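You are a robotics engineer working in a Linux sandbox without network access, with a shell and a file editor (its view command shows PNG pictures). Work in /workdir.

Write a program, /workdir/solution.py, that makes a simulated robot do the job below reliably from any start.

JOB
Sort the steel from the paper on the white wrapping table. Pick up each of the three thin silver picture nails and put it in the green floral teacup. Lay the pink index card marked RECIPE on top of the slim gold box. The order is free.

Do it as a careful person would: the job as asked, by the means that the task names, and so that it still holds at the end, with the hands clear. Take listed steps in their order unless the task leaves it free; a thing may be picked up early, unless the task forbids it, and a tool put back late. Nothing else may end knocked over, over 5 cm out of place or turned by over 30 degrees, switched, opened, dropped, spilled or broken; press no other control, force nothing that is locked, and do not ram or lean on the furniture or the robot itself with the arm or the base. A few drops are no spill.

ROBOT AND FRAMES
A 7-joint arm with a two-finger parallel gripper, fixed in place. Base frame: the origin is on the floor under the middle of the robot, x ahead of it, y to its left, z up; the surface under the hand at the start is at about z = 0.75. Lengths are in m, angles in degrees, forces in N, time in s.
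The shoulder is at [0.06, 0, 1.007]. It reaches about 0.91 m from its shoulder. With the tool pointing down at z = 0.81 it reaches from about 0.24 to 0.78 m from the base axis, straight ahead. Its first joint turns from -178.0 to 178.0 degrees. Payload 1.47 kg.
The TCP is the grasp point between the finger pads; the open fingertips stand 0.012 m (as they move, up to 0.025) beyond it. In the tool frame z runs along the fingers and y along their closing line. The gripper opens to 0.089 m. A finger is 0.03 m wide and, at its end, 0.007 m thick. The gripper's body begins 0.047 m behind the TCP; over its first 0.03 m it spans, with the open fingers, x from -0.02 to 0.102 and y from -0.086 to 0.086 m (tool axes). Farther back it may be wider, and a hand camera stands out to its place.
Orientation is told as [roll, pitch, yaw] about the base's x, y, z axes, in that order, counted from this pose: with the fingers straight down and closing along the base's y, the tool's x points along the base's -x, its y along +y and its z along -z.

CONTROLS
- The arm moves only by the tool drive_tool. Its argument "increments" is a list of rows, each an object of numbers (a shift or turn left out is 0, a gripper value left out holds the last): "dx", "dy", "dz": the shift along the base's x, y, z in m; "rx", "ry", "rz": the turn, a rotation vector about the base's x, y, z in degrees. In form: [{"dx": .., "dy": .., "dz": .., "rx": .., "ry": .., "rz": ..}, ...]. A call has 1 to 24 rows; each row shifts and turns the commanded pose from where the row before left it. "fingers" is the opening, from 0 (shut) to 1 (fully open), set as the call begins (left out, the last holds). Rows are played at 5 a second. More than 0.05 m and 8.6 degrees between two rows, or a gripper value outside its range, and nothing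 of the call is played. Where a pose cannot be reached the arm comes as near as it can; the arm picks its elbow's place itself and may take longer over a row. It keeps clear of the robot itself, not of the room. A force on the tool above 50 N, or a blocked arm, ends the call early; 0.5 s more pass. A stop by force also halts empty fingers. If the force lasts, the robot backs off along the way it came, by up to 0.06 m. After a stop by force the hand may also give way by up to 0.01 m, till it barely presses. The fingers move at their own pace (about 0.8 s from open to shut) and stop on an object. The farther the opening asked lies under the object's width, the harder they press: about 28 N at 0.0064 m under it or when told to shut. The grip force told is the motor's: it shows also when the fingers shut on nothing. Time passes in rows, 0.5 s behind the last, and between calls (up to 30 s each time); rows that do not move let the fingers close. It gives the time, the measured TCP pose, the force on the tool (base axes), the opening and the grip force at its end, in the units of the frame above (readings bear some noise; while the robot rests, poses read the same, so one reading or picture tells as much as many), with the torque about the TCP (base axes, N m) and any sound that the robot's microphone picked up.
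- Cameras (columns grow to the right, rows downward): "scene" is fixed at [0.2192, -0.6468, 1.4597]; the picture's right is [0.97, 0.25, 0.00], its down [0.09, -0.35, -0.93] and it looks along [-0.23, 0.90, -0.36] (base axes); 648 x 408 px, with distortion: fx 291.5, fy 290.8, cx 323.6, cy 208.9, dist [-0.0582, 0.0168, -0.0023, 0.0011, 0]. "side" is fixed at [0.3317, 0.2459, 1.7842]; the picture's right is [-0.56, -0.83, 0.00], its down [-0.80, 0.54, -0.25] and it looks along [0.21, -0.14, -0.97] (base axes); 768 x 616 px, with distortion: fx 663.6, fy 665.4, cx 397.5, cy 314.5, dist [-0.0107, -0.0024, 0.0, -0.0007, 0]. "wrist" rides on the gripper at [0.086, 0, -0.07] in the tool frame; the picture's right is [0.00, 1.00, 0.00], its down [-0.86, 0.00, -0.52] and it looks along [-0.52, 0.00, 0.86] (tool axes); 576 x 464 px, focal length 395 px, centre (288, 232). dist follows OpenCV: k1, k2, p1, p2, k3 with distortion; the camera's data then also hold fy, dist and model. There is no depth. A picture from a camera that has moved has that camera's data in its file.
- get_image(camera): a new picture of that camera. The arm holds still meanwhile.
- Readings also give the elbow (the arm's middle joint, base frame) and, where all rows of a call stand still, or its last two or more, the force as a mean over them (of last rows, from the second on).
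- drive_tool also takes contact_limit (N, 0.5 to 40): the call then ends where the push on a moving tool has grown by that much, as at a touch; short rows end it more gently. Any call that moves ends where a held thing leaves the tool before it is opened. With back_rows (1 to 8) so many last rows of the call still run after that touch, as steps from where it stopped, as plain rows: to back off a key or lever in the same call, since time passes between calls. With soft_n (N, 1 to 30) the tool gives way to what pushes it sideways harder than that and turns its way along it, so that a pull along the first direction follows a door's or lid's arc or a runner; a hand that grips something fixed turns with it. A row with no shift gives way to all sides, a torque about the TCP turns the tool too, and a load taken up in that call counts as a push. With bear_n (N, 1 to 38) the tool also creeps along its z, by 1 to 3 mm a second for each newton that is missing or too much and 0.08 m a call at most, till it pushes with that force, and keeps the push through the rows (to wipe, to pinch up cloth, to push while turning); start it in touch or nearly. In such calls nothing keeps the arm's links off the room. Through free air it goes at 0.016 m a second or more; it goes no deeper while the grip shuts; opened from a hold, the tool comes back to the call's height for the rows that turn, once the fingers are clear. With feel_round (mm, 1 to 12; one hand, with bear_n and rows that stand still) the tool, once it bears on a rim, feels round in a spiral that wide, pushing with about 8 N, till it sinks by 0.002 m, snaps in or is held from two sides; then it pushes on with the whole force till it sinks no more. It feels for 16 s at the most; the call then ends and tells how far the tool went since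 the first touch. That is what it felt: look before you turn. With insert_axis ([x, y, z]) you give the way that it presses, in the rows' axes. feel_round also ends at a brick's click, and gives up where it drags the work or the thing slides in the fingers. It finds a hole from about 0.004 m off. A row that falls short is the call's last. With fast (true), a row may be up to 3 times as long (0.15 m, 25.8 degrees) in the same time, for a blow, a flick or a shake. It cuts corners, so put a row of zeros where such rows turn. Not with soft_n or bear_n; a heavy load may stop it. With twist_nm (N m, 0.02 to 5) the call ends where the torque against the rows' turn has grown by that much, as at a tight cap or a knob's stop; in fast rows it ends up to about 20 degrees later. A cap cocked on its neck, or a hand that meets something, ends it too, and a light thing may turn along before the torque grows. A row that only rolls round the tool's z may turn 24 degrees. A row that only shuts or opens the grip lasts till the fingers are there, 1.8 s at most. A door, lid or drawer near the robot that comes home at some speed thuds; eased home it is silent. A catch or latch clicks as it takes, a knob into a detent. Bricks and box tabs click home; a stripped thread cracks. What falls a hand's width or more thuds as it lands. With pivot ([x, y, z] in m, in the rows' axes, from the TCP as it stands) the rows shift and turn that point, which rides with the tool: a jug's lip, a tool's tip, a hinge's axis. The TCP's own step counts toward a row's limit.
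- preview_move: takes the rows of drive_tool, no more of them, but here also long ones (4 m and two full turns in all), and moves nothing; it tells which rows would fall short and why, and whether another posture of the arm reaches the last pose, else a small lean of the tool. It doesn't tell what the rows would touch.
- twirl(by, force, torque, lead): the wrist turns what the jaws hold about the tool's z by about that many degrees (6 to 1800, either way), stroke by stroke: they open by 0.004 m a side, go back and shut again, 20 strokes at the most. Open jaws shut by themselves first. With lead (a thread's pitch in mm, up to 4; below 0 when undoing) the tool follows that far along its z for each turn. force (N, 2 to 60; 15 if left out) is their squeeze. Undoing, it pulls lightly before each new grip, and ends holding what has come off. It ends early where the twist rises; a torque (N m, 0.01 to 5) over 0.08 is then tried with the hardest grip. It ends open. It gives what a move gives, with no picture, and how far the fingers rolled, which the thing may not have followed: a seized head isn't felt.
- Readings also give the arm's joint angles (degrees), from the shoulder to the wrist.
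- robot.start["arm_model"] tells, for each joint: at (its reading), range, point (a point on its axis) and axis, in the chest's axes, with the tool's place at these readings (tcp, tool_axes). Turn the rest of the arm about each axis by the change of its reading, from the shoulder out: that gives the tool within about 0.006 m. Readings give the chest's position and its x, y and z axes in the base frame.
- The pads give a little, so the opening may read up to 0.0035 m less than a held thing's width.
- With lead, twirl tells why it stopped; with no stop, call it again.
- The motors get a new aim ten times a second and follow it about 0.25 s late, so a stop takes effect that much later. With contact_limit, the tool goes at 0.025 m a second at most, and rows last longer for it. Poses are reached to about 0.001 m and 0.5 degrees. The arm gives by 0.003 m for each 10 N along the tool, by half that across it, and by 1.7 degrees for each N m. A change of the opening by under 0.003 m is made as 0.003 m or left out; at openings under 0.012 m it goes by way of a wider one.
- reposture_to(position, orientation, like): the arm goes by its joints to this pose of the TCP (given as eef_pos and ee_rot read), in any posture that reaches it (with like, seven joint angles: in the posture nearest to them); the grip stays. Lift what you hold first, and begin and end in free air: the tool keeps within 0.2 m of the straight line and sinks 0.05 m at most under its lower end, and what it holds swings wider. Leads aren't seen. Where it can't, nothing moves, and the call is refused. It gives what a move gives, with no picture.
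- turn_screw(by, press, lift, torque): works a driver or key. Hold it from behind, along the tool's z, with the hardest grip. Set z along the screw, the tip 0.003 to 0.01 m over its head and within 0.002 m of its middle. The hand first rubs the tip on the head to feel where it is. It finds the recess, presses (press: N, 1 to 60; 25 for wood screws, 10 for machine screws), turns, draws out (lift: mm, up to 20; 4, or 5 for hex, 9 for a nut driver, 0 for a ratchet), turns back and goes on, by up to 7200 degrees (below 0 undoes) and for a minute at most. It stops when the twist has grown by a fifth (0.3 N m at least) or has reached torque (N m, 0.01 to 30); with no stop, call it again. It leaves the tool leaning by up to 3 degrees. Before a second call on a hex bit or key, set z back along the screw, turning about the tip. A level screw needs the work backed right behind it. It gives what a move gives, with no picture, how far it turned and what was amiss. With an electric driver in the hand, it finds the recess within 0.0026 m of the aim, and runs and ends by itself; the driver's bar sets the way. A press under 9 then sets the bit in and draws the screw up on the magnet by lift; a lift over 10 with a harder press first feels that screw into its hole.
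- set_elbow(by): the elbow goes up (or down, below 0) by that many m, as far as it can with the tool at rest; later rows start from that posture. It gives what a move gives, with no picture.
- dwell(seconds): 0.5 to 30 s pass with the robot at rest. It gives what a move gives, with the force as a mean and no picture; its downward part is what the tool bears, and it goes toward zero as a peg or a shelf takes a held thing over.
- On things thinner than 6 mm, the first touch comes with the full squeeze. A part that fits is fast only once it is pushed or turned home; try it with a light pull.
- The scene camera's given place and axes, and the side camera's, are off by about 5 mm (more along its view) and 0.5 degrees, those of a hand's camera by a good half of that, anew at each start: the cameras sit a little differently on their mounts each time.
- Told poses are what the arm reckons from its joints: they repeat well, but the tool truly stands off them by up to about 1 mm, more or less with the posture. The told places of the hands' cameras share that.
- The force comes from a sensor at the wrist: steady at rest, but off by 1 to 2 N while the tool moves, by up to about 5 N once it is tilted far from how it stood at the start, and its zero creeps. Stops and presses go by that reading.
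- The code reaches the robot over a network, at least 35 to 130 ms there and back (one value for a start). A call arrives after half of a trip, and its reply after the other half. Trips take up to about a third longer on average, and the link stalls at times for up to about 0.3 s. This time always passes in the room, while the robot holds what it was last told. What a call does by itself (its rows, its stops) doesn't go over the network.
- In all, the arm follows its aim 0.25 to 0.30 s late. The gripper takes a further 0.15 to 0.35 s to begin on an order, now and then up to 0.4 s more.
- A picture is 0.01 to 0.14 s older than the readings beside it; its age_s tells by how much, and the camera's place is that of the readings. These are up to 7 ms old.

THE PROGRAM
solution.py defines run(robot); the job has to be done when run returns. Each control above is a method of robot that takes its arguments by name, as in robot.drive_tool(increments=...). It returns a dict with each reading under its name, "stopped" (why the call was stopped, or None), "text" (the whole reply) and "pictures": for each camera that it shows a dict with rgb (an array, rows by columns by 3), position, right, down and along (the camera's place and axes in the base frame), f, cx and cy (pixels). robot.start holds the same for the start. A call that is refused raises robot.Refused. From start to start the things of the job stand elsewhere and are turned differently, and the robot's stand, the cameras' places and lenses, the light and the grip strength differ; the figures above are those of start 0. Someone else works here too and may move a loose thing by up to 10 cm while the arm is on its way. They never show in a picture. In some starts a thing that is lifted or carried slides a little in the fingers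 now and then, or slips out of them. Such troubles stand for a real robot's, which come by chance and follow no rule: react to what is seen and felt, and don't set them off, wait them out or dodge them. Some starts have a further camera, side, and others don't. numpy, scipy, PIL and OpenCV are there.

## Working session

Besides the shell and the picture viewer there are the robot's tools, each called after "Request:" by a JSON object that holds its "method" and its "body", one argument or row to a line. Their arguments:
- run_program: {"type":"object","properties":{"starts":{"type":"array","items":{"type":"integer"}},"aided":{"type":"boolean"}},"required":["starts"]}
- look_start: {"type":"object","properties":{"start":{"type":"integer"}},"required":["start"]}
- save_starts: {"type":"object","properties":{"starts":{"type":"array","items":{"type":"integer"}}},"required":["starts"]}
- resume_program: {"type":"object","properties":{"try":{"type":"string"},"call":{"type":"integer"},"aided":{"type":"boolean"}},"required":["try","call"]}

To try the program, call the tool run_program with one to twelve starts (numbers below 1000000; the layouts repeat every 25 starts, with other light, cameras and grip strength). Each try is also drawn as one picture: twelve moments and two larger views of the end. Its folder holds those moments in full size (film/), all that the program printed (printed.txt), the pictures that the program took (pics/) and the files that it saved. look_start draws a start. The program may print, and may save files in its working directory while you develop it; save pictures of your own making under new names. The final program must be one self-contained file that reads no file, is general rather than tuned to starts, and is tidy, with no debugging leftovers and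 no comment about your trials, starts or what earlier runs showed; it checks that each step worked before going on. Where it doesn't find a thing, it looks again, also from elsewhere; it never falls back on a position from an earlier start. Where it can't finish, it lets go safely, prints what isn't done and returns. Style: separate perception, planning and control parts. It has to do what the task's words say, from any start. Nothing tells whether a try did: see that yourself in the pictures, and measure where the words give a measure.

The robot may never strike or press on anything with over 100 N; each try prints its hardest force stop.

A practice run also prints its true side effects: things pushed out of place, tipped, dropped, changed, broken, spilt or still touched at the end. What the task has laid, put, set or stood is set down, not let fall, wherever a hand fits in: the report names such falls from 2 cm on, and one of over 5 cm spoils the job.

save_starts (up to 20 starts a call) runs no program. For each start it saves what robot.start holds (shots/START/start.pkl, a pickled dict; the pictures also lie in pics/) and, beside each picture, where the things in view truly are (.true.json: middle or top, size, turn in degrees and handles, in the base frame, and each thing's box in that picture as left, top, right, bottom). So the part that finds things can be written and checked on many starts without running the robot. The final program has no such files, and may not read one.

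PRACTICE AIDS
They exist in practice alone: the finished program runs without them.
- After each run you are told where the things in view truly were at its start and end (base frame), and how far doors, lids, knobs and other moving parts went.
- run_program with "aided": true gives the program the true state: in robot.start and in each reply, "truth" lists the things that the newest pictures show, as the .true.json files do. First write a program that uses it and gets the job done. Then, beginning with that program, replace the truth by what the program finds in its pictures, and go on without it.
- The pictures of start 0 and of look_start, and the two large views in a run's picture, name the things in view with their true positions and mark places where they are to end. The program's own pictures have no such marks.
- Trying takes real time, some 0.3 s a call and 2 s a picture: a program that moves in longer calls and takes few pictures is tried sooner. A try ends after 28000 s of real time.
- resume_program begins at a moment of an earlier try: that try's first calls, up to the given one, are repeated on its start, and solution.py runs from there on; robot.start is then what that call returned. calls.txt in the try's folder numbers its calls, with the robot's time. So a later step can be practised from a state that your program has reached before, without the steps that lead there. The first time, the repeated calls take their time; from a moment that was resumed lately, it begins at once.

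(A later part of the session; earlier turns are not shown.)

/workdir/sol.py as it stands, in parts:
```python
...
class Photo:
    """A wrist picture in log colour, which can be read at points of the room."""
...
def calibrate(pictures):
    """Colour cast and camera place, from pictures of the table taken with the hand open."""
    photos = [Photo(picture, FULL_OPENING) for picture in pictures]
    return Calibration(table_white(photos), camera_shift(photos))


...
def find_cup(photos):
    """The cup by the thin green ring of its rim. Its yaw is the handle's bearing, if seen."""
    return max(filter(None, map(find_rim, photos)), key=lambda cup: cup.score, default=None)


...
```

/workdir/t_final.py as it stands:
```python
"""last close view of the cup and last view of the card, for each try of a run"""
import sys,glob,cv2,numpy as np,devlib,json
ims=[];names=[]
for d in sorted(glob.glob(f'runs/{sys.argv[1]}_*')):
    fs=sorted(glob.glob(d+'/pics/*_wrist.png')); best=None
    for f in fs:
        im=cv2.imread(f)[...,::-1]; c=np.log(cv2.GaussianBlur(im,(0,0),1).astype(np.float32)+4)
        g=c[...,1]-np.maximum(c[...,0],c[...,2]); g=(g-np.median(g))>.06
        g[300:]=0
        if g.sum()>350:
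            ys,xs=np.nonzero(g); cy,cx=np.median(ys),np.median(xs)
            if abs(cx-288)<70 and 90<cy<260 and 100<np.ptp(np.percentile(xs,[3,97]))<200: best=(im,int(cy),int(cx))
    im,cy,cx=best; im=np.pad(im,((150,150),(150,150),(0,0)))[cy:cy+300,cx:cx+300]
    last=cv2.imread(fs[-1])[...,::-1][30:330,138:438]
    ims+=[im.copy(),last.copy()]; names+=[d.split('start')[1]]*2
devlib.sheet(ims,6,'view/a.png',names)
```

Request:
{"method": "run_program", "body": {
  "starts": [3022,3024,3000,3003,3005,3007,3009,3011,3015,3016,3018,3020]
}}

```text
start 3022: the program ran to its end; ended at 216 s after 130 calls; force stops 0; side effects: none; picture: runs/021_start3022/film.png
truly, at the start (base frame, m): picture nail middle [0.688, 0.172, 0.752], turned 118.0 degrees; floral teacup middle [0.37, 0.096, 0.778], turned -109.0 degrees; picture nail middle [0.686, 0.258, 0.752], turned 157.0 degrees; picture nail middle [0.529, 0.167, 0.752], turned -179.0 degrees; index card middle [0.409, 0.242, 0.751], turned 33.0 degrees; slim gold box middle [0.745, 0.043, 0.758], turned -54.0 degrees; wooden gift tag middle [0.55, 0.35, 0.752], turned -90.0 degrees; wooden gift tag middle [0.55, 0.41, 0.752], turned -84.0 degrees; leather key fob middle [0.54, 0.48, 0.752], turned -95.0 degrees
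truly, at the end (base frame, m): picture nail middle [0.376, 0.108, 0.765], turned -160.0 degrees; floral teacup middle [0.37, 0.096, 0.778], turned -109.0 degrees; picture nail middle [0.375, 0.108, 0.759], turned -157.0 degrees; picture nail middle [0.374, 0.097, 0.782], turned 111.0 degrees; index card middle [0.742, 0.06, 0.767], turned -54.0 degrees; slim gold box middle [0.745, 0.043, 0.758], turned -54.0 degrees; ballpoint pen middle [0.7, -0.084, 0.833], turned -52.0 degrees; invoice middle [0.71, -0.125, 0.75], its own corners [[0.765, -0.017, 0.75], [0.627, -0.036, 0.75], [0.655, -0.234, 0.75], [0.793, -0.215, 0.75]], 100% lying open; pack of paper napkins middle [0.712, -0.251, 0.889], turned -115.0 degrees; sleeve of brass eyelets middle [0.74, 0.295, 0.756], turned 180.0 degrees; ballpoint pen middle [0.96, -0.02, 0.756], turned -20.0 degrees; sleeve of brass eyelets middle [0.74, 0.325, 0.756], turned 180.0 degrees; large gift box lid middle [0.745, -0.315, 0.812], turned -126.0 degrees; small gift box lid middle [0.72, -0.338, 0.872], turned -112.0 degrees; medium gift box lid middle [0.712, -0.335, 0.849], turned -114.0 degrees; small gift box middle [0.72, -0.338, 0.866], turned -112.0 degrees
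truly, parts that move: eyelet press ram slides from 0 (shut) to 42 (open) mm: -0 at the start, -0 to -0 on the way, -0 at the end; eyelet press lever turns from 0 (shut) to 62 (open) degrees: -0 at the start, -0 to -0 on the way, -0 at the end
Done: the nails are in the cup and the card lies on the gold box.

start 3024: the program ran to its end; ended at 192 s after 128 calls; force stops 0; side effects: none; picture: runs/021_start3024/film.png
truly, at the start (base frame, m): picture nail middle [0.445, 0.36, 0.752], turned -168.0 degrees; floral teacup middle [0.403, 0.216, 0.778], turned -79.0 degrees; picture nail middle [0.346, 0.354, 0.752], turned -170.0 degrees; picture nail middle [0.511, 0.257, 0.752], turned 123.0 degrees; index card middle [0.251, 0.328, 0.751], turned -168.0 degrees; slim gold box middle [0.745, 0.043, 0.758], turned -54.0 degrees; badge blank middle [0.5, 0.57, 0.753], turned 180.0 degrees; wooden gift tag middle [0.55, 0.41, 0.752], turned -84.0 degrees; leather key fob middle [0.54, 0.48, 0.752], turned -95.0 degrees
truly, at the end (base frame, m): picture nail middle [0.398, 0.23, 0.765], turned -143.0 degrees; floral teacup middle [0.403, 0.216, 0.778], turned -79.0 degrees; picture nail middle [0.402, 0.23, 0.76], turned -160.0 degrees; picture nail middle [0.406, 0.222, 0.783], turned 125.0 degrees; index card middle [0.741, 0.062, 0.767], turned 125.0 degrees; slim gold box middle [0.745, 0.043, 0.758], turned -54.0 degrees; ballpoint pen middle [0.7, -0.084, 0.833], turned -52.0 degrees; invoice middle [0.71, -0.125, 0.75], its own corners [[0.765, -0.017, 0.75], [0.627, -0.036, 0.75], [0.655, -0.234, 0.75], [0.793, -0.215, 0.75]], 100% lying open; pack of paper napkins middle [0.712, -0.251, 0.889], turned -115.0 degrees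; sleeve of brass eyelets middle [0.74, 0.295, 0.756], turned 180.0 degrees; ballpoint pen middle [0.96, -0.02, 0.756], turned -20.0 degrees; sleeve of brass eyelets middle [0.74, 0.325, 0.756], turned 180.0 degrees; large gift box lid middle [0.745, -0.315, 0.812], turned -126.0 degrees; small gift box lid middle [0.72, -0.338, 0.872], turned -112.0 degrees; medium gift box lid middle [0.712, -0.335, 0.849], turned -114.0 degrees; small gift box middle [0.72, -0.338, 0.866], turned -112.0 degrees
truly, parts that move: eyelet press ram slides from 0 (shut) to 42 (open) mm: -0 at the start, -0 to -0 on the way, -0 at the end; eyelet press lever turns from 0 (shut) to 62 (open) degrees: -0 at the start, -0 to -0 on the way, -0 at the end
Done: the nails are in the cup and the card lies on the gold box.

start 3000: the program ran to its end; ended at 243 s after 145 calls; force stops 0; side effects: none; picture: runs/021_start3000/film.png
truly, at the start (base frame, m): picture nail middle [0.532, 0.297, 0.752], turned -114.0 degrees; floral teacup middle [0.345, 0.11, 0.778], turned -52.0 degrees; picture nail middle [0.687, 0.055, 0.752], turned 42.0 degrees; picture nail middle [0.446, 0.286, 0.752], turned -47.0 degrees; index card middle [0.319, 0.294, 0.751], turned -75.0 degrees; slim gold box middle [0.795, 0.043, 0.758], turned -54.0 degrees; pack of paper napkins middle [0.762, -0.251, 0.889], turned -115.0 degrees; ballpoint pen middle [0.75, -0.085, 0.833], turned -52.0 degrees; glue blister card middle [0.695, -0.402, 0.886], turned -116.0 degrees; small gift box lid middle [0.77, -0.338, 0.872], turned -112.0 degrees; medium gift box lid middle [0.762, -0.335, 0.849], turned -114.0 degrees; small gift box middle [0.77, -0.338, 0.866], turned -112.0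 degrees
truly, at the end (base frame, m): picture nail middle [0.34, 0.121, 0.764], turned -159.0 degrees; floral teacup middle [0.345, 0.11, 0.778], turned -52.0 degrees; picture nail middle [0.339, 0.121, 0.759], turned 11.0 degrees; picture nail middle [0.338, 0.11, 0.781], turned -88.0 degrees; index card middle [0.792, 0.059, 0.767], turned -53.0 degrees; slim gold box middle [0.795, 0.043, 0.758], turned -54.0 degrees; ballpoint pen middle [0.75, -0.085, 0.833], turned -52.0 degrees; invoice middle [0.76, -0.125, 0.75], its own corners [[0.815, -0.017, 0.75], [0.677, -0.036, 0.75], [0.705, -0.234, 0.75], [0.843, -0.215, 0.75]], 100% lying open; pack of paper napkins middle [0.762, -0.251, 0.889], turned -115.0 degrees; sleeve of brass eyelets middle [0.79, 0.295, 0.756], turned 180.0 degrees; ballpoint pen middle [1.01, -0.02, 0.756], turned -20.0 degrees; sleeve of brass eyelets middle [0.79, 0.325, 0.756], turned 180.0 degrees; large gift box lid middle [0.795, -0.315, 0.812], turned -126.0 degrees; small gift box lid middle [0.77, -0.338, 0.872], turned -112.0 degrees; medium gift box lid middle [0.762, -0.335, 0.849], turned -114.0 degrees; small gift box middle [0.77, -0.338, 0.866], turned -112.0 degrees
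truly, parts that move: eyelet press ram slides from 0 (shut) to 42 (open) mm: -0 at the start, -0 to -0 on the way, -0 at the end; eyelet press lever turns from 0 (shut) to 62 (open) degrees: -0 at the start, -0 to -0 on the way, -0 at the end
Done: the nails are in the cup and the card lies on the gold box.

start 3003: the program ran to its end; ended at 215 s after 131 calls; force stops 0; side effects: none; picture: runs/021_start3003/film.png
truly, at the start (base frame, m): picture nail middle [0.566, 0.207, 0.752], turned 73.0 degrees; floral teacup middle [0.264, 0.224, 0.778], turned -91.0 degrees; picture nail middle [0.476, 0.182, 0.752], turned -122.0 degrees; picture nail middle [0.464, 0.347, 0.752], turned 2.0 degrees; index card middle [0.352, 0.397, 0.751], turned 103.0 degrees; slim gold box middle [0.745, 0.193, 0.758], turned -54.0 degrees
truly, at the end (base frame, m): picture nail middle [0.263, 0.237, 0.765], turned 50.0 degrees; floral teacup middle [0.264, 0.224, 0.778], turned -91.0 degrees; picture nail middle [0.264, 0.234, 0.759], turned -127.0 degrees; picture nail middle [0.265, 0.228, 0.782], turned -66.0 degrees; index card middle [0.744, 0.209, 0.767], turned 126.0 degrees; slim gold box middle [0.745, 0.193, 0.758], turned -54.0 degrees; ballpoint pen middle [0.701, 0.066, 0.833], turned -52.0 degrees; invoice middle [0.71, 0.025, 0.75], its own corners [[0.765, 0.134, 0.75], [0.627, 0.114, 0.75], [0.655, -0.084, 0.75], [0.793, -0.064, 0.75]], 100% lying open; pack of paper napkins middle [0.712, -0.101, 0.889], turned -115.0 degrees; sleeve of brass eyelets middle [0.74, 0.445, 0.756], turned 180.0 degrees; ballpoint pen middle [0.96, 0.13, 0.756], turned -20.0 degrees; sleeve of brass eyelets middle [0.74, 0.475, 0.756], turned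 180.0 degrees; large gift box lid middle [0.745, -0.165, 0.812], turned -126.0 degrees; small gift box lid middle [0.72, -0.188, 0.872], turned -112.0 degrees; medium gift box lid middle [0.712, -0.185, 0.849], turned -114.0 degrees; medium gift box middle [0.712, -0.185, 0.841], turned -114.0 degrees
truly, parts that move: eyelet press ram slides from 0 (shut) to 42 (open) mm: -0 at the start, -0 to -0 on the way, -0 at the end; eyelet press lever turns from 0 (shut) to 62 (open) degrees: -0 at the start, -0 to -0 on the way, -0 at the end
Done: the nails are in the cup and the card lies on the gold box.

start 3005: the program ran to its end; ended at 183 s after 121 calls; force stops 0; side effects: none; picture: runs/021_start3005/film.png
truly, at the start (base frame, m): picture nail middle [0.757, 0.147, 0.752], turned 162.0 degrees; floral teacup middle [0.405, 0.195, 0.778], turned -153.0 degrees; picture nail middle [0.3, 0.199, 0.752], turned 38.0 degrees; picture nail middle [0.582, 0.085, 0.752], turned -80.0 degrees; index card middle [0.282, 0.424, 0.751], turned -163.0 degrees; slim gold box middle [0.745, 0.043, 0.758], turned -54.0 degrees; ballpoint pen middle [0.7, -0.084, 0.833], turned -52.0 degrees; wooden gift tag middle [0.55, 0.35, 0.752], turned -90.0 degrees; invoice middle [0.71, -0.125, 0.75], its own corners [[0.765, -0.017, 0.75], [0.627, -0.036, 0.75], [0.655, -0.234, 0.75], [0.793, -0.215, 0.75]], 100% lying open; pack of paper napkins middle [0.712, -0.251, 0.889], turned -115.0 degrees; sleeve of brass eyelets middle [0.74, 0.295, 0.756], turned 180.0 degrees; wooden gift tag middle [0.55, 0.41, 0.752], turned -84.0 degrees
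truly, at the end (base frame, m): picture nail middle [0.377, 0.249, 0.765], turned -145.0 degrees; floral teacup middle [0.364, 0.243, 0.778], turned -152.0 degrees; picture nail middle [0.376, 0.248, 0.759], turned 26.0 degrees; picture nail middle [0.382, 0.243, 0.781], turned -47.0 degrees; index card middle [0.742, 0.06, 0.767], turned 125.0 degrees; slim gold box middle [0.745, 0.043, 0.758], turned -54.0 degrees; ballpoint pen middle [0.7, -0.084, 0.833], turned -52.0 degrees; invoice middle [0.71, -0.125, 0.75], its own corners [[0.765, -0.017, 0.75], [0.627, -0.036, 0.75], [0.655, -0.234, 0.75], [0.793, -0.215, 0.75]], 100% lying open; pack of paper napkins middle [0.712, -0.251, 0.889], turned -115.0 degrees; sleeve of brass eyelets middle [0.74, 0.295, 0.756], turned 180.0 degrees; ballpoint pen middle [0.96, -0.02, 0.756], turned -20.0 degrees; sleeve of brass eyelets middle [0.74, 0.325, 0.756], turned 180.0 degrees; large gift box lid middle [0.745, -0.315, 0.812], turned -126.0 degrees; small gift box lid middle [0.72, -0.338, 0.872], turned -112.0 degrees; medium gift box lid middle [0.712, -0.335, 0.849], turned -114.0 degrees; small gift box middle [0.72, -0.338, 0.866], turned -112.0 degrees
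truly, parts that move: eyelet press ram slides from 0 (shut) to 42 (open) mm: -0 at the start, -0 to -0 on the way, -0 at the end
Done: the nails are in the cup and the card lies on the gold box.

start 3007: the program ran to its end; ended at 209 s after 135 calls; force stops 0; side effects: none; picture: runs/021_start3007/film.png
truly, at the start (base frame, m): picture nail middle [0.514, 0.322, 0.752], turned -107.0 degrees; floral teacup middle [0.601, 0.099, 0.778], turned -157.0 degrees; picture nail middle [0.583, 0.01, 0.752], turned -49.0 degrees; picture nail middle [0.44, 0.107, 0.752], turned 141.0 degrees; index card middle [0.572, 0.217, 0.751], turned -4.0 degrees; slim gold box middle [0.795, -0.007, 0.758], turned -54.0 degrees; wooden gift tag middle [0.6, 0.3, 0.752], turned -90.0 degrees
truly, at the end (base frame, m): picture nail middle [0.615, 0.103, 0.765], turned -170.0 degrees; floral teacup middle [0.601, 0.099, 0.778], turned -157.0 degrees; picture nail middle [0.613, 0.105, 0.759], turned 21.0 degrees; picture nail middle [0.617, 0.108, 0.785], turned -168.0 degrees; index card middle [0.791, 0.009, 0.767], turned -54.0 degrees; slim gold box middle [0.795, -0.007, 0.758], turned -54.0 degrees; ballpoint pen middle [0.75, -0.135, 0.833], turned -52.0 degrees; invoice middle [0.76, -0.175, 0.75], its own corners [[0.815, -0.067, 0.75], [0.677, -0.086, 0.75], [0.705, -0.284, 0.75], [0.843, -0.265, 0.75]], 100% lying open; pack of paper napkins middle [0.762, -0.301, 0.889], turned -115.0 degrees; sleeve of brass eyelets middle [0.79, 0.245, 0.756], turned 180.0 degrees; ballpoint pen middle [1.01, -0.07, 0.756], turned -20.0 degrees; sleeve of brass eyelets middle [0.79, 0.275, 0.756], turned 180.0 degrees; large gift box lid middle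 [0.795, -0.365, 0.812], turned -126.0 degrees; small gift box lid middle [0.77, -0.388, 0.872], turned -112.0 degrees; medium gift box lid middle [0.762, -0.385, 0.849], turned -114.0 degrees; wooden gift tag middle [0.6, 0.3, 0.752], turned -90.0 degrees
truly, parts that move: eyelet press ram slides from 0 (shut) to 42 (open) mm: -0 at the start, -0 to -0 on the way, -0 at the end; eyelet press lever turns from 0 (shut) to 62 (open) degrees: -0 at the start, -0 to -0 on the way, -0 at the end
Done: the nails are in the cup and the card lies on the gold box.

start 3009: the program ran to its end; ended at 221 s after 137 calls; force stops 0; side effects: none; picture: runs/021_start3009/film.png
truly, at the start (base frame, m): picture nail middle [0.465, 0.214, 0.752], turned -124.0 degrees; floral teacup middle [0.343, 0.274, 0.778], turned 72.0 degrees; picture nail middle [0.363, 0.059, 0.752], turned -121.0 degrees; picture nail middle [0.804, 0.174, 0.752], turned 119.0 degrees; index card middle [0.481, 0.42, 0.751], turned 93.0 degrees; slim gold box middle [0.795, 0.043, 0.758], turned -54.0 degrees; ballpoint pen middle [0.75, -0.085, 0.833], turned -52.0 degrees; pack of paper napkins middle [0.762, -0.251, 0.889], turned -115.0 degrees; invoice middle [0.76, -0.125, 0.75], its own corners [[0.815, -0.017, 0.75], [0.677, -0.036, 0.75], [0.705, -0.234, 0.75], [0.843, -0.215, 0.75]], 100% lying open
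truly, at the end (base frame, m): picture nail middle [0.338, 0.259, 0.765], turned -150.0 degrees; floral teacup middle [0.343, 0.274, 0.778], turned 72.0 degrees; picture nail middle [0.339, 0.26, 0.759], turned -158.0 degrees; picture nail middle [0.329, 0.257, 0.782], turned -130.0 degrees; index card middle [0.792, 0.057, 0.767], turned 127.0 degrees; slim gold box middle [0.795, 0.043, 0.758], turned -54.0 degrees; ballpoint pen middle [0.75, -0.085, 0.833], turned -52.0 degrees; invoice middle [0.76, -0.125, 0.75], its own corners [[0.815, -0.017, 0.75], [0.677, -0.036, 0.75], [0.705, -0.234, 0.75], [0.843, -0.215, 0.75]], 100% lying open; pack of paper napkins middle [0.762, -0.251, 0.889], turned -115.0 degrees; sleeve of brass eyelets middle [0.79, 0.295, 0.756], turned 180.0 degrees; ballpoint pen middle [1.01, -0.02, 0.756], turned -20.0 degrees; sleeve of brass eyelets middle [0.79, 0.325, 0.756], turned 180.0 degrees; large gift box lid middle [0.795, -0.315, 0.812], turned -126.0 degrees; small gift box lid middle [0.77, -0.338, 0.872], turned -112.0 degrees; medium gift box lid middle [0.762, -0.335, 0.849], turned -114.0 degrees; small gift box middle [0.77, -0.338, 0.866], turned -112.0 degrees
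truly, parts that move: eyelet press ram slides from 0 (shut) to 42 (open) mm: -0 at the start, -0 to -0 on the way, -0 at the end; eyelet press lever turns from 0 (shut) to 62 (open) degrees: -0 at the start, -0 to -0 on the way, -0 at the end
Done: the nails are in the cup and the card lies on the gold box.

start 3011: the program ran to its end; ended at 250 s after 164 calls; force stops 0; side effects: none; picture: runs/021_start3011/film.png
truly, at the start (base frame, m): picture nail middle [0.694, 0.279, 0.752], turned -134.0 degrees; floral teacup middle [0.291, 0.111, 0.778], turned 50.0 degrees; picture nail middle [0.487, 0.426, 0.752], turned 129.0 degrees; picture nail middle [0.378, 0.153, 0.752], turned -92.0 degrees; index card middle [0.261, 0.449, 0.751], turned 52.0 degrees; slim gold box middle [0.745, 0.093, 0.758], turned -54.0 degrees; wooden gift tag middle [0.55, 0.46, 0.752], turned -84.0 degrees; wooden gift tag middle [0.55, 0.4, 0.752], turned -90.0 degrees; leather key fob middle [0.54, 0.53, 0.752], turned -95.0 degrees; badge blank middle [0.5, 0.62, 0.753], turned 180.0 degrees
truly, at the end (base frame, m): picture nail middle [0.288, 0.104, 0.763], turned -160.0 degrees; floral teacup middle [0.292, 0.111, 0.778], turned 50.0 degrees; picture nail middle [0.274, 0.098, 0.764], turned -62.0 degrees; picture nail middle [0.284, 0.093, 0.781], turned 84.0 degrees; index card middle [0.743, 0.109, 0.767], turned -54.0 degrees; slim gold box middle [0.745, 0.093, 0.758], turned -54.0 degrees; ballpoint pen middle [0.701, -0.034, 0.833], turned -52.0 degrees; invoice middle [0.71, -0.075, 0.75], its own corners [[0.765, 0.033, 0.75], [0.627, 0.014, 0.75], [0.655, -0.184, 0.75], [0.793, -0.165, 0.75]], 100% lying open; pack of paper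 napkins middle [0.712, -0.201, 0.889], turned -115.0 degrees; sleeve of brass eyelets middle [0.74, 0.345, 0.756], turned 180.0 degrees; ballpoint pen middle [0.96, 0.03, 0.756], turned -20.0 degrees; sleeve of brass eyelets middle [0.74, 0.375, 0.756], turned 180.0 degrees; large gift box lid middle [0.745, -0.265, 0.812], turned -126.0 degrees; small gift box lid middle [0.72, -0.288, 0.872], turned -112.0 degrees; medium gift box lid middle [0.712, -0.285, 0.849], turned -114.0 degrees; medium gift box middle [0.712, -0.285, 0.841], turned -114.0 degrees
truly, parts that move: eyelet press ram slides from 0 (shut) to 42 (open) mm: -0 at the start, -0 to -0 on the way, -0 at the end; eyelet press lever turns from 0 (shut) to 62 (open) degrees: -0 at the start, -0 to -0 on the way, -0 at the end
Setback: the fingers did not land on the bare table
Setback: the fingers did not land on the bare table
Done: the nails are in the cup and the card lies on the gold box.

start 3015: the program ran to its end; ended at 222 s after 140 calls; force stops 0; side effects: none; picture: runs/021_start3015/film.png
truly, at the start (base frame, m): picture nail middle [0.483, 0.376, 0.752], turned 48.0 degrees; floral teacup middle [0.525, 0.259, 0.778], turned -119.0 degrees; picture nail middle [0.29, 0.407, 0.752], turned 12.0 degrees; picture nail middle [0.63, 0.131, 0.752], turned -45.0 degrees; index card middle [0.361, 0.269, 0.751], turned -68.0 degrees; slim gold box middle [0.795, 0.143, 0.758], turned -54.0 degrees; wooden gift tag middle [0.6, 0.45, 0.752], turned -90.0 degrees; wooden gift tag middle [0.6, 0.51, 0.752], turned -84.0 degrees; leather key fob middle [0.59, 0.58, 0.752], turned -95.0 degrees
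truly, at the end (base frame, m): picture nail middle [0.534, 0.27, 0.765], turned 28.0 degrees; floral teacup middle [0.525, 0.26, 0.778], turned -119.0 degrees; picture nail middle [0.532, 0.27, 0.759], turned 23.0 degrees; picture nail middle [0.535, 0.272, 0.785], turned -152.0 degrees; index card middle [0.793, 0.161, 0.767], turned -51.0 degrees; slim gold box middle [0.795, 0.143, 0.758], turned -54.0 degrees; ballpoint pen middle [0.751, 0.015, 0.833], turned -52.0 degrees; invoice middle [0.76, -0.025, 0.75], its own corners [[0.815, 0.083, 0.75], [0.677, 0.064, 0.75], [0.705, -0.134, 0.75], [0.843, -0.115, 0.75]], 100% lying open; pack of paper napkins middle [0.762, -0.151, 0.889], turned -115.0 degrees; sleeve of brass eyelets middle [0.79, 0.395, 0.756], turned 180.0 degrees; ballpoint pen middle [1.01, 0.08, 0.756], turned -20.0 degrees; sleeve of brass eyelets middle [0.79, 0.425, 0.756], turned 180.0 degrees; large gift box lid middle [0.795, -0.215, 0.812], turned -126.0 degrees; medium gift box lid middle [0.762, -0.235, 0.849], turned -114.0 degrees; medium gift box middle [0.762, -0.235, 0.841], turned -114.0 degrees; large gift box middle [0.795, -0.215, 0.789], turned -126.0 degrees
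truly, parts that move: eyelet press ram slides from 0 (shut) to 42 (open) mm: -0 at the start, -0 to -0 on the way, -0 at the end; eyelet press lever turns from 0 (shut) to 62 (open) degrees: -0 at the start, -0 to -0 on the way, -0 at the end
Done: the nails are in the cup and the card lies on the gold box.

start 3016: the program ran to its end; ended at 207 s after 134 calls; force stops 0; side effects: none; picture: runs/021_start3016/film.png
truly, at the start (base frame, m): picture nail middle [0.471, 0.224, 0.752], turned 117.0 degrees; floral teacup middle [0.361, 0.271, 0.778], turned 45.0 degrees; picture nail middle [0.744, 0.231, 0.752], turned -13.0 degrees; picture nail middle [0.628, 0.229, 0.752], turned -132.0 degrees; index card middle [0.342, 0.387, 0.751], turned -169.0 degrees; slim gold box middle [0.795, 0.093, 0.758], turned -54.0 degrees; ballpoint pen middle [0.751, -0.035, 0.833], turned -52.0 degrees
truly, at the end (base frame, m): picture nail middle [0.356, 0.265, 0.764], turned 46.0 degrees; floral teacup middle [0.361, 0.271, 0.778], turned 45.0 degrees; picture nail middle [0.354, 0.263, 0.759], turned -25.0 degrees; picture nail middle [0.361, 0.255, 0.783], turned 130.0 degrees; index card middle [0.795, 0.111, 0.767], turned 125.0 degrees; slim gold box middle [0.795, 0.093, 0.758], turned -54.0 degrees; ballpoint pen middle [0.751, -0.035, 0.833], turned -52.0 degrees; invoice middle [0.76, -0.075, 0.75], its own corners [[0.815, 0.033, 0.75], [0.677, 0.014, 0.75], [0.705, -0.184, 0.75], [0.843, -0.165, 0.75]], 100% lying open; pack of paper napkins middle [0.762, -0.201, 0.889], turned -115.0 degrees; sleeve of brass eyelets middle [0.79, 0.345, 0.756], turned 180.0 degrees; ballpoint pen middle [1.01, 0.03, 0.756], turned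 -20.0 degrees; sleeve of brass eyelets middle [0.79, 0.375, 0.756], turned 180.0 degrees; large gift box lid middle [0.795, -0.265, 0.812], turned -126.0 degrees; small gift box lid middle [0.77, -0.288, 0.872], turned -112.0 degrees; medium gift box lid middle [0.762, -0.285, 0.849], turned -114.0 degrees; small gift box middle [0.77, -0.288, 0.866], turned -112.0 degrees
truly, parts that move: eyelet press ram slides from 0 (shut) to 42 (open) mm: -0 at the start, -0 to -0 on the way, -0 at the end; eyelet press lever turns from 0 (shut) to 62 (open) degrees: -0 at the start, -0 to -0 on the way, -0 at the end
Done: the nails are in the cup and the card lies on the gold box.

start 3018: the program ran to its end; ended at 257 s after 147 calls; force stops 0; side effects: none; picture: runs/021_start3018/film.png
truly, at the start (base frame, m): picture nail middle [0.764, -0.115, 0.752], turned -110.0 degrees; floral teacup middle [0.505, -0.281, 0.778], turned 18.0 degrees; picture nail middle [0.637, -0.202, 0.752], turned 92.0 degrees; picture nail middle [0.661, -0.056, 0.752], turned 113.0 degrees; index card middle [0.288, -0.23, 0.751], turned -72.0 degrees; slim gold box middle [0.745, -0.307, 0.758], turned -54.0 degrees; wooden gift tag middle [0.55, 0.0, 0.752], turned -90.0 degrees; wooden gift tag middle [0.55, 0.06, 0.752], turned -84.0 degrees; wooden gift tag middle [0.66, 0.03, 0.752], turned -78.0 degrees; eyelet press lever middle [0.853, 0.07, 1.086], turned to -0.0 degrees (shut 0.0, open 62.0); sleeve of brass eyelets middle [0.74, -0.055, 0.756], turned 180.0 degrees; leather key fob middle [0.54, 0.13, 0.752], turned -95.0 degrees
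truly, at the end (base frame, m): picture nail middle [0.498, -0.283, 0.765], turned 148.0 degrees; floral teacup middle [0.505, -0.281, 0.778], turned 18.0 degrees; picture nail middle [0.492, -0.285, 0.759], turned 149.0 degrees; picture nail middle [0.498, -0.286, 0.786], turned 146.0 degrees; index card middle [0.743, -0.291, 0.767], turned -55.0 degrees; slim gold box middle [0.745, -0.307, 0.758], turned -54.0 degrees; ballpoint pen middle [0.7, -0.434, 0.833], turned -52.0 degrees; invoice middle [0.71, -0.475, 0.75], its own corners [[0.765, -0.367, 0.75], [0.627, -0.386, 0.75], [0.654, -0.584, 0.75], [0.793, -0.565, 0.75]], 100% lying open; sleeve of brass eyelets middle [0.74, -0.055, 0.756], turned 180.0 degrees; sleeve of brass eyelets middle [0.74, -0.025, 0.756], turned 180.0 degrees; pack of paper napkins middle [0.712, -0.601, 0.889], turned -115.0 degrees; ballpoint pen middle [0.96, -0.37, 0.756], turned -20.0 degrees; wooden gift tag middle [0.66, 0.03, 0.752], turned -78.0 degrees; wooden gift tag middle [0.55, 0.0, 0.752], turned -90.0 degrees; eyelet press ram middle [0.83, 0.07, 0.922], slid to -0.0 (shut 0.0, open 0.042); ledger page middle [1.045, -0.33, 0.75], its own corners [[0.872, -0.368, 0.75], [1.038, -0.507, 0.75], [1.217, -0.293, 0.75], [1.052, -0.154, 0.75]], 100% lying open
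truly, parts that move: eyelet press lever turns from 0 (shut) to 62 (open) degrees: -0 at the start, -0 to -0 on the way, -0 at the end; eyelet press ram slides from 0 (shut) to 42 (open) mm: -0 at the start, -0 to -0 on the way, -0 at the end
Done: the nails are in the cup and the card lies on the gold box.

start 3020: the program ran to its end; ended at 189 s after 130 calls; force stops 0; side effects: none; picture: runs/021_start3020/film.png
truly, at the start (base frame, m): picture nail middle [0.465, 0.454, 0.752], turned -157.0 degrees; floral teacup middle [0.489, 0.357, 0.778], turned -162.0 degrees; picture nail middle [0.382, 0.566, 0.752], turned 78.0 degrees; picture nail middle [0.377, 0.294, 0.752], turned -161.0 degrees; index card middle [0.24, 0.452, 0.751], turned 117.0 degrees; slim gold box middle [0.745, 0.193, 0.758], turned -54.0 degrees; wooden gift tag middle [0.55, 0.5, 0.752], turned -90.0 degrees; wooden gift tag middle [0.55, 0.56, 0.752], turned -84.0 degrees
truly, at the end (base frame, m): picture nail middle [0.501, 0.364, 0.765], turned -131.0 degrees; floral teacup middle [0.489, 0.357, 0.778], turned -162.0 degrees; picture nail middle [0.503, 0.36, 0.76], turned 45.0 degrees; picture nail middle [0.505, 0.369, 0.782], turned -147.0 degrees; index card middle [0.743, 0.209, 0.767], turned 125.0 degrees; slim gold box middle [0.745, 0.193, 0.758], turned -54.0 degrees; ballpoint pen middle [0.701, 0.066, 0.833], turned -52.0 degrees; invoice middle [0.71, 0.025, 0.75], its own corners [[0.765, 0.133, 0.75], [0.627, 0.114, 0.75], [0.655, -0.084, 0.75], [0.793, -0.065, 0.75]], 100% lying open; pack of paper napkins middle [0.712, -0.101, 0.889], turned -115.0 degrees; ballpoint pen middle [0.96, 0.13, 0.756], turned -20.0 degrees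; sleeve of brass eyelets middle [0.74, 0.445, 0.756], turned 180.0 degrees; sleeve of brass eyelets middle [0.74, 0.475, 0.756], turned 180.0 degrees; large gift box lid middle [0.745, -0.165, 0.812], turned -126.0 degrees; small gift box lid middle [0.72, -0.188, 0.872], turned -112.0 degrees; medium gift box lid middle [0.712, -0.185, 0.849], turned -114.0 degrees; small gift box middle [0.72, -0.188, 0.866], turned -112.0 degrees
truly, parts that move: eyelet press ram slides from 0 (shut) to 42 (open) mm: -0 at the start, -0 to -0 on the way, -0 at the end; eyelet press lever turns from 0 (shut) to 62 (open) degrees: -0 at the start, -0 to -0 on the way, -0 at the end
Done: the nails are in the cup and the card lies on the gold box.
```

```bash
cd /workdir && python3 t_final.py 021 && cp view/a.png view/fin021.png && cat > t_cupmove.py <<'EOF'
import json, cv2, numpy as np, glob, sys, devlib
import sol as S
def load(f):
    d=dict(json.load(open(f.replace('.png','.json')))); d['rgb']=cv2.imread(f)[...,::-1].copy(); return d
R='runs/021_start3005/pics/'
fs=sorted(glob.glob(R+'*_wrist.png'))
cal=S.calibrate([load(f) for f in fs[1:9]])
for f in fs[1:18]:
    p=S.Photo(load(f),S.FULL_OPENING,cal); c=S.find_cup([p])
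    print(f[-13:-10],np.round(p.position,3),c and (np.round(c.xy,3),round(float(c.score),3)))
EOF
python3 t_cupmove.py; sed -n 1,45p runs/021_start3005/calls.txt | cut -c1-150; ls runs/021_start3011/pics | grep png | tr '\n' ' '; sed -n 20,75p runs/021_start3011/calls.txt | cut -c1-150
```

```text
004 [0.211 0.315 1.135] (array([0.411, 0.203]), 0.034)
006 [0.371 0.16  1.136] (array([0.415, 0.201]), 0.04)
008 [ 0.406 -0.051  1.136] None
011 [ 0.306 -0.249  1.135] None
015 [ 0.609 -0.286  1.136] None
017 [ 0.68  -0.003  1.136] None
019 [0.613 0.278 1.136] (array([0.418, 0.203]), 0.018)
022 [0.428 0.5   1.136] None
025 [0.328 0.215 1.025] (array([0.414, 0.198]), 0.033)
033 [0.401 0.187 1.025] (array([0.375, 0.249]), 0.045)
036 [0.357 0.229 1.135] (array([0.375, 0.248]), 0.049)
039 [0.448 0.3   0.929] (array([0.377, 0.25 ]), 0.049)
042 [0.446 0.3   0.868] (array([0.377, 0.252]), 0.02)
046 [0.363 0.233 1.025] (array([0.376, 0.248]), 0.047)
049 [0.738 0.138 1.026] None
058 [0.364 0.233 1.025] (array([0.376, 0.248]), 0.049)
061 [0.448 0.3   0.929] (array([0.377, 0.25 ]), 0.047)
1 3.7 s reposture_to
2 6.5 s drive_tool
3 6.6 s get_image
4 8.3 s drive_tool
5 8.4 s get_image
6 10.2 s drive_tool
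7 10.2 s get_image
8 12.7 s drive_tool
9 12.8 s get_image
10 15.8 s drive_tool
11 18.1 s reposture_to
12 18.2 s get_image
13 20.2 s drive_tool
14 20.3 s get_image
15 22.3 s drive_tool
16 22.5 s get_image
17 24.6 s drive_tool
18 24.6 s get_image
19 32.0 s drive_tool
20 32.1 s get_image
21 32.4 s preview_move
22 34.0 s drive_tool
23 36.2 s drive_tool
24 37.6 s drive_tool
25 39.0 s drive_tool
26 41.0 s drive_tool
27 41.1 s get_image
28 42.9 s drive_tool
29 43.0 s get_image
30 43.4 s preview_move
31 45.6 s drive_tool
32 45.6 s get_image
33 48.7 s drive_tool
34 48.7 s get_image
35 50.0 s drive_tool
36 51.6 s drive_tool
37 53.2 s drive_tool
38 53.3 s get_image
39 57.1 s drive_tool
40 57.2 s get_image
41 57.5 s preview_move
42 59.8 s drive_tool
43 62.0 s drive_tool
44 64.2 s drive_tool
45 65.6 s drive_tool
000_scene.png 000_side.png 000_wrist.png 003_wrist.png 006_wrist.png 008_wrist.png 010_wrist.png 014_wrist.png 016_wrist.png 019_wrist.png 021_wrist.png 024_wrist.png 026_wrist.png 028_wrist.png 036_wrist.png 043_wrist.png 053_wrist.png 056_wrist.png 058_wrist.png 063_wrist.png 066_wrist.png 068_wrist.png 070_wrist.png 073_wrist.png 077_wrist.png 080_wrist.png 082_wrist.png 086_wrist.png 090_wrist.png 099_wrist.png 102_wrist.png 105_wrist.png 110_wrist.png 112_wrist.png 114_wrist.png 122_wrist.png 126_wrist.png 128_wrist.png 133_wrist.png 135_wrist.png 137_wrist.png 139_wrist.png 142_wrist.png 145_wrist.png 147_wrist.png 150_wrist.png 153_wrist.png 155_wrist.png 165_wrist.png 174_wrist.png 176_wrist.png 186_wrist.png 194_wrist.png 20 29.1 s get_image
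21 30.3 s drive_tool
22 30.4 s get_image
23 32.8 s drive_tool
24 32.8 s get_image
25 33.2 s preview_move
26 36.8 s drive_tool
27 39.0 s drive_tool
28 40.3 s drive_tool
29 43.5 s drive_tool
30 43.5 s get_image
31 43.9 s preview_move
32 47.8 s drive_tool
33 49.8 s drive_tool
34 51.2 s drive_tool
35 54.7 s drive_tool
36 54.8 s get_image
37 55.1 s preview_move
38 58.0 s drive_tool
39 60.4 s drive_tool
40 61.9 s drive_tool
41 63.3 s drive_tool
42 67.5 s drive_tool
43 67.5 s get_image
44 67.7 s preview_move
45 69.1 s drive_tool
46 69.1 s get_image
47 72.1 s drive_tool
48 72.2 s get_image
49 73.3 s drive_tool
50 74.9 s drive_tool
51 76.4 s drive_tool
52 76.4 s get_image
53 78.5 s drive_tool
54 78.5 s get_image
55 80.1 s drive_tool
56 80.2 s get_image
57 81.8 s drive_tool
58 81.8 s get_image
59 83.5 s drive_tool
60 83.5 s get_image
61 86.5 s drive_tool
62 88.5 s reposture_to
63 88.5 s get_image
64 90.6 s drive_tool
65 90.7 s get_image
66 92.6 s drive_tool
67 92.7 s get_image
68 94.7 s drive_tool
69 96.0 s reposture_to
70 96.1 s get_image
71 102.5 s drive_tool
72 103.8 s reposture_to
73 103.9 s get_image
74 104.2 s preview_move
75 107.8 s drive_tool
```

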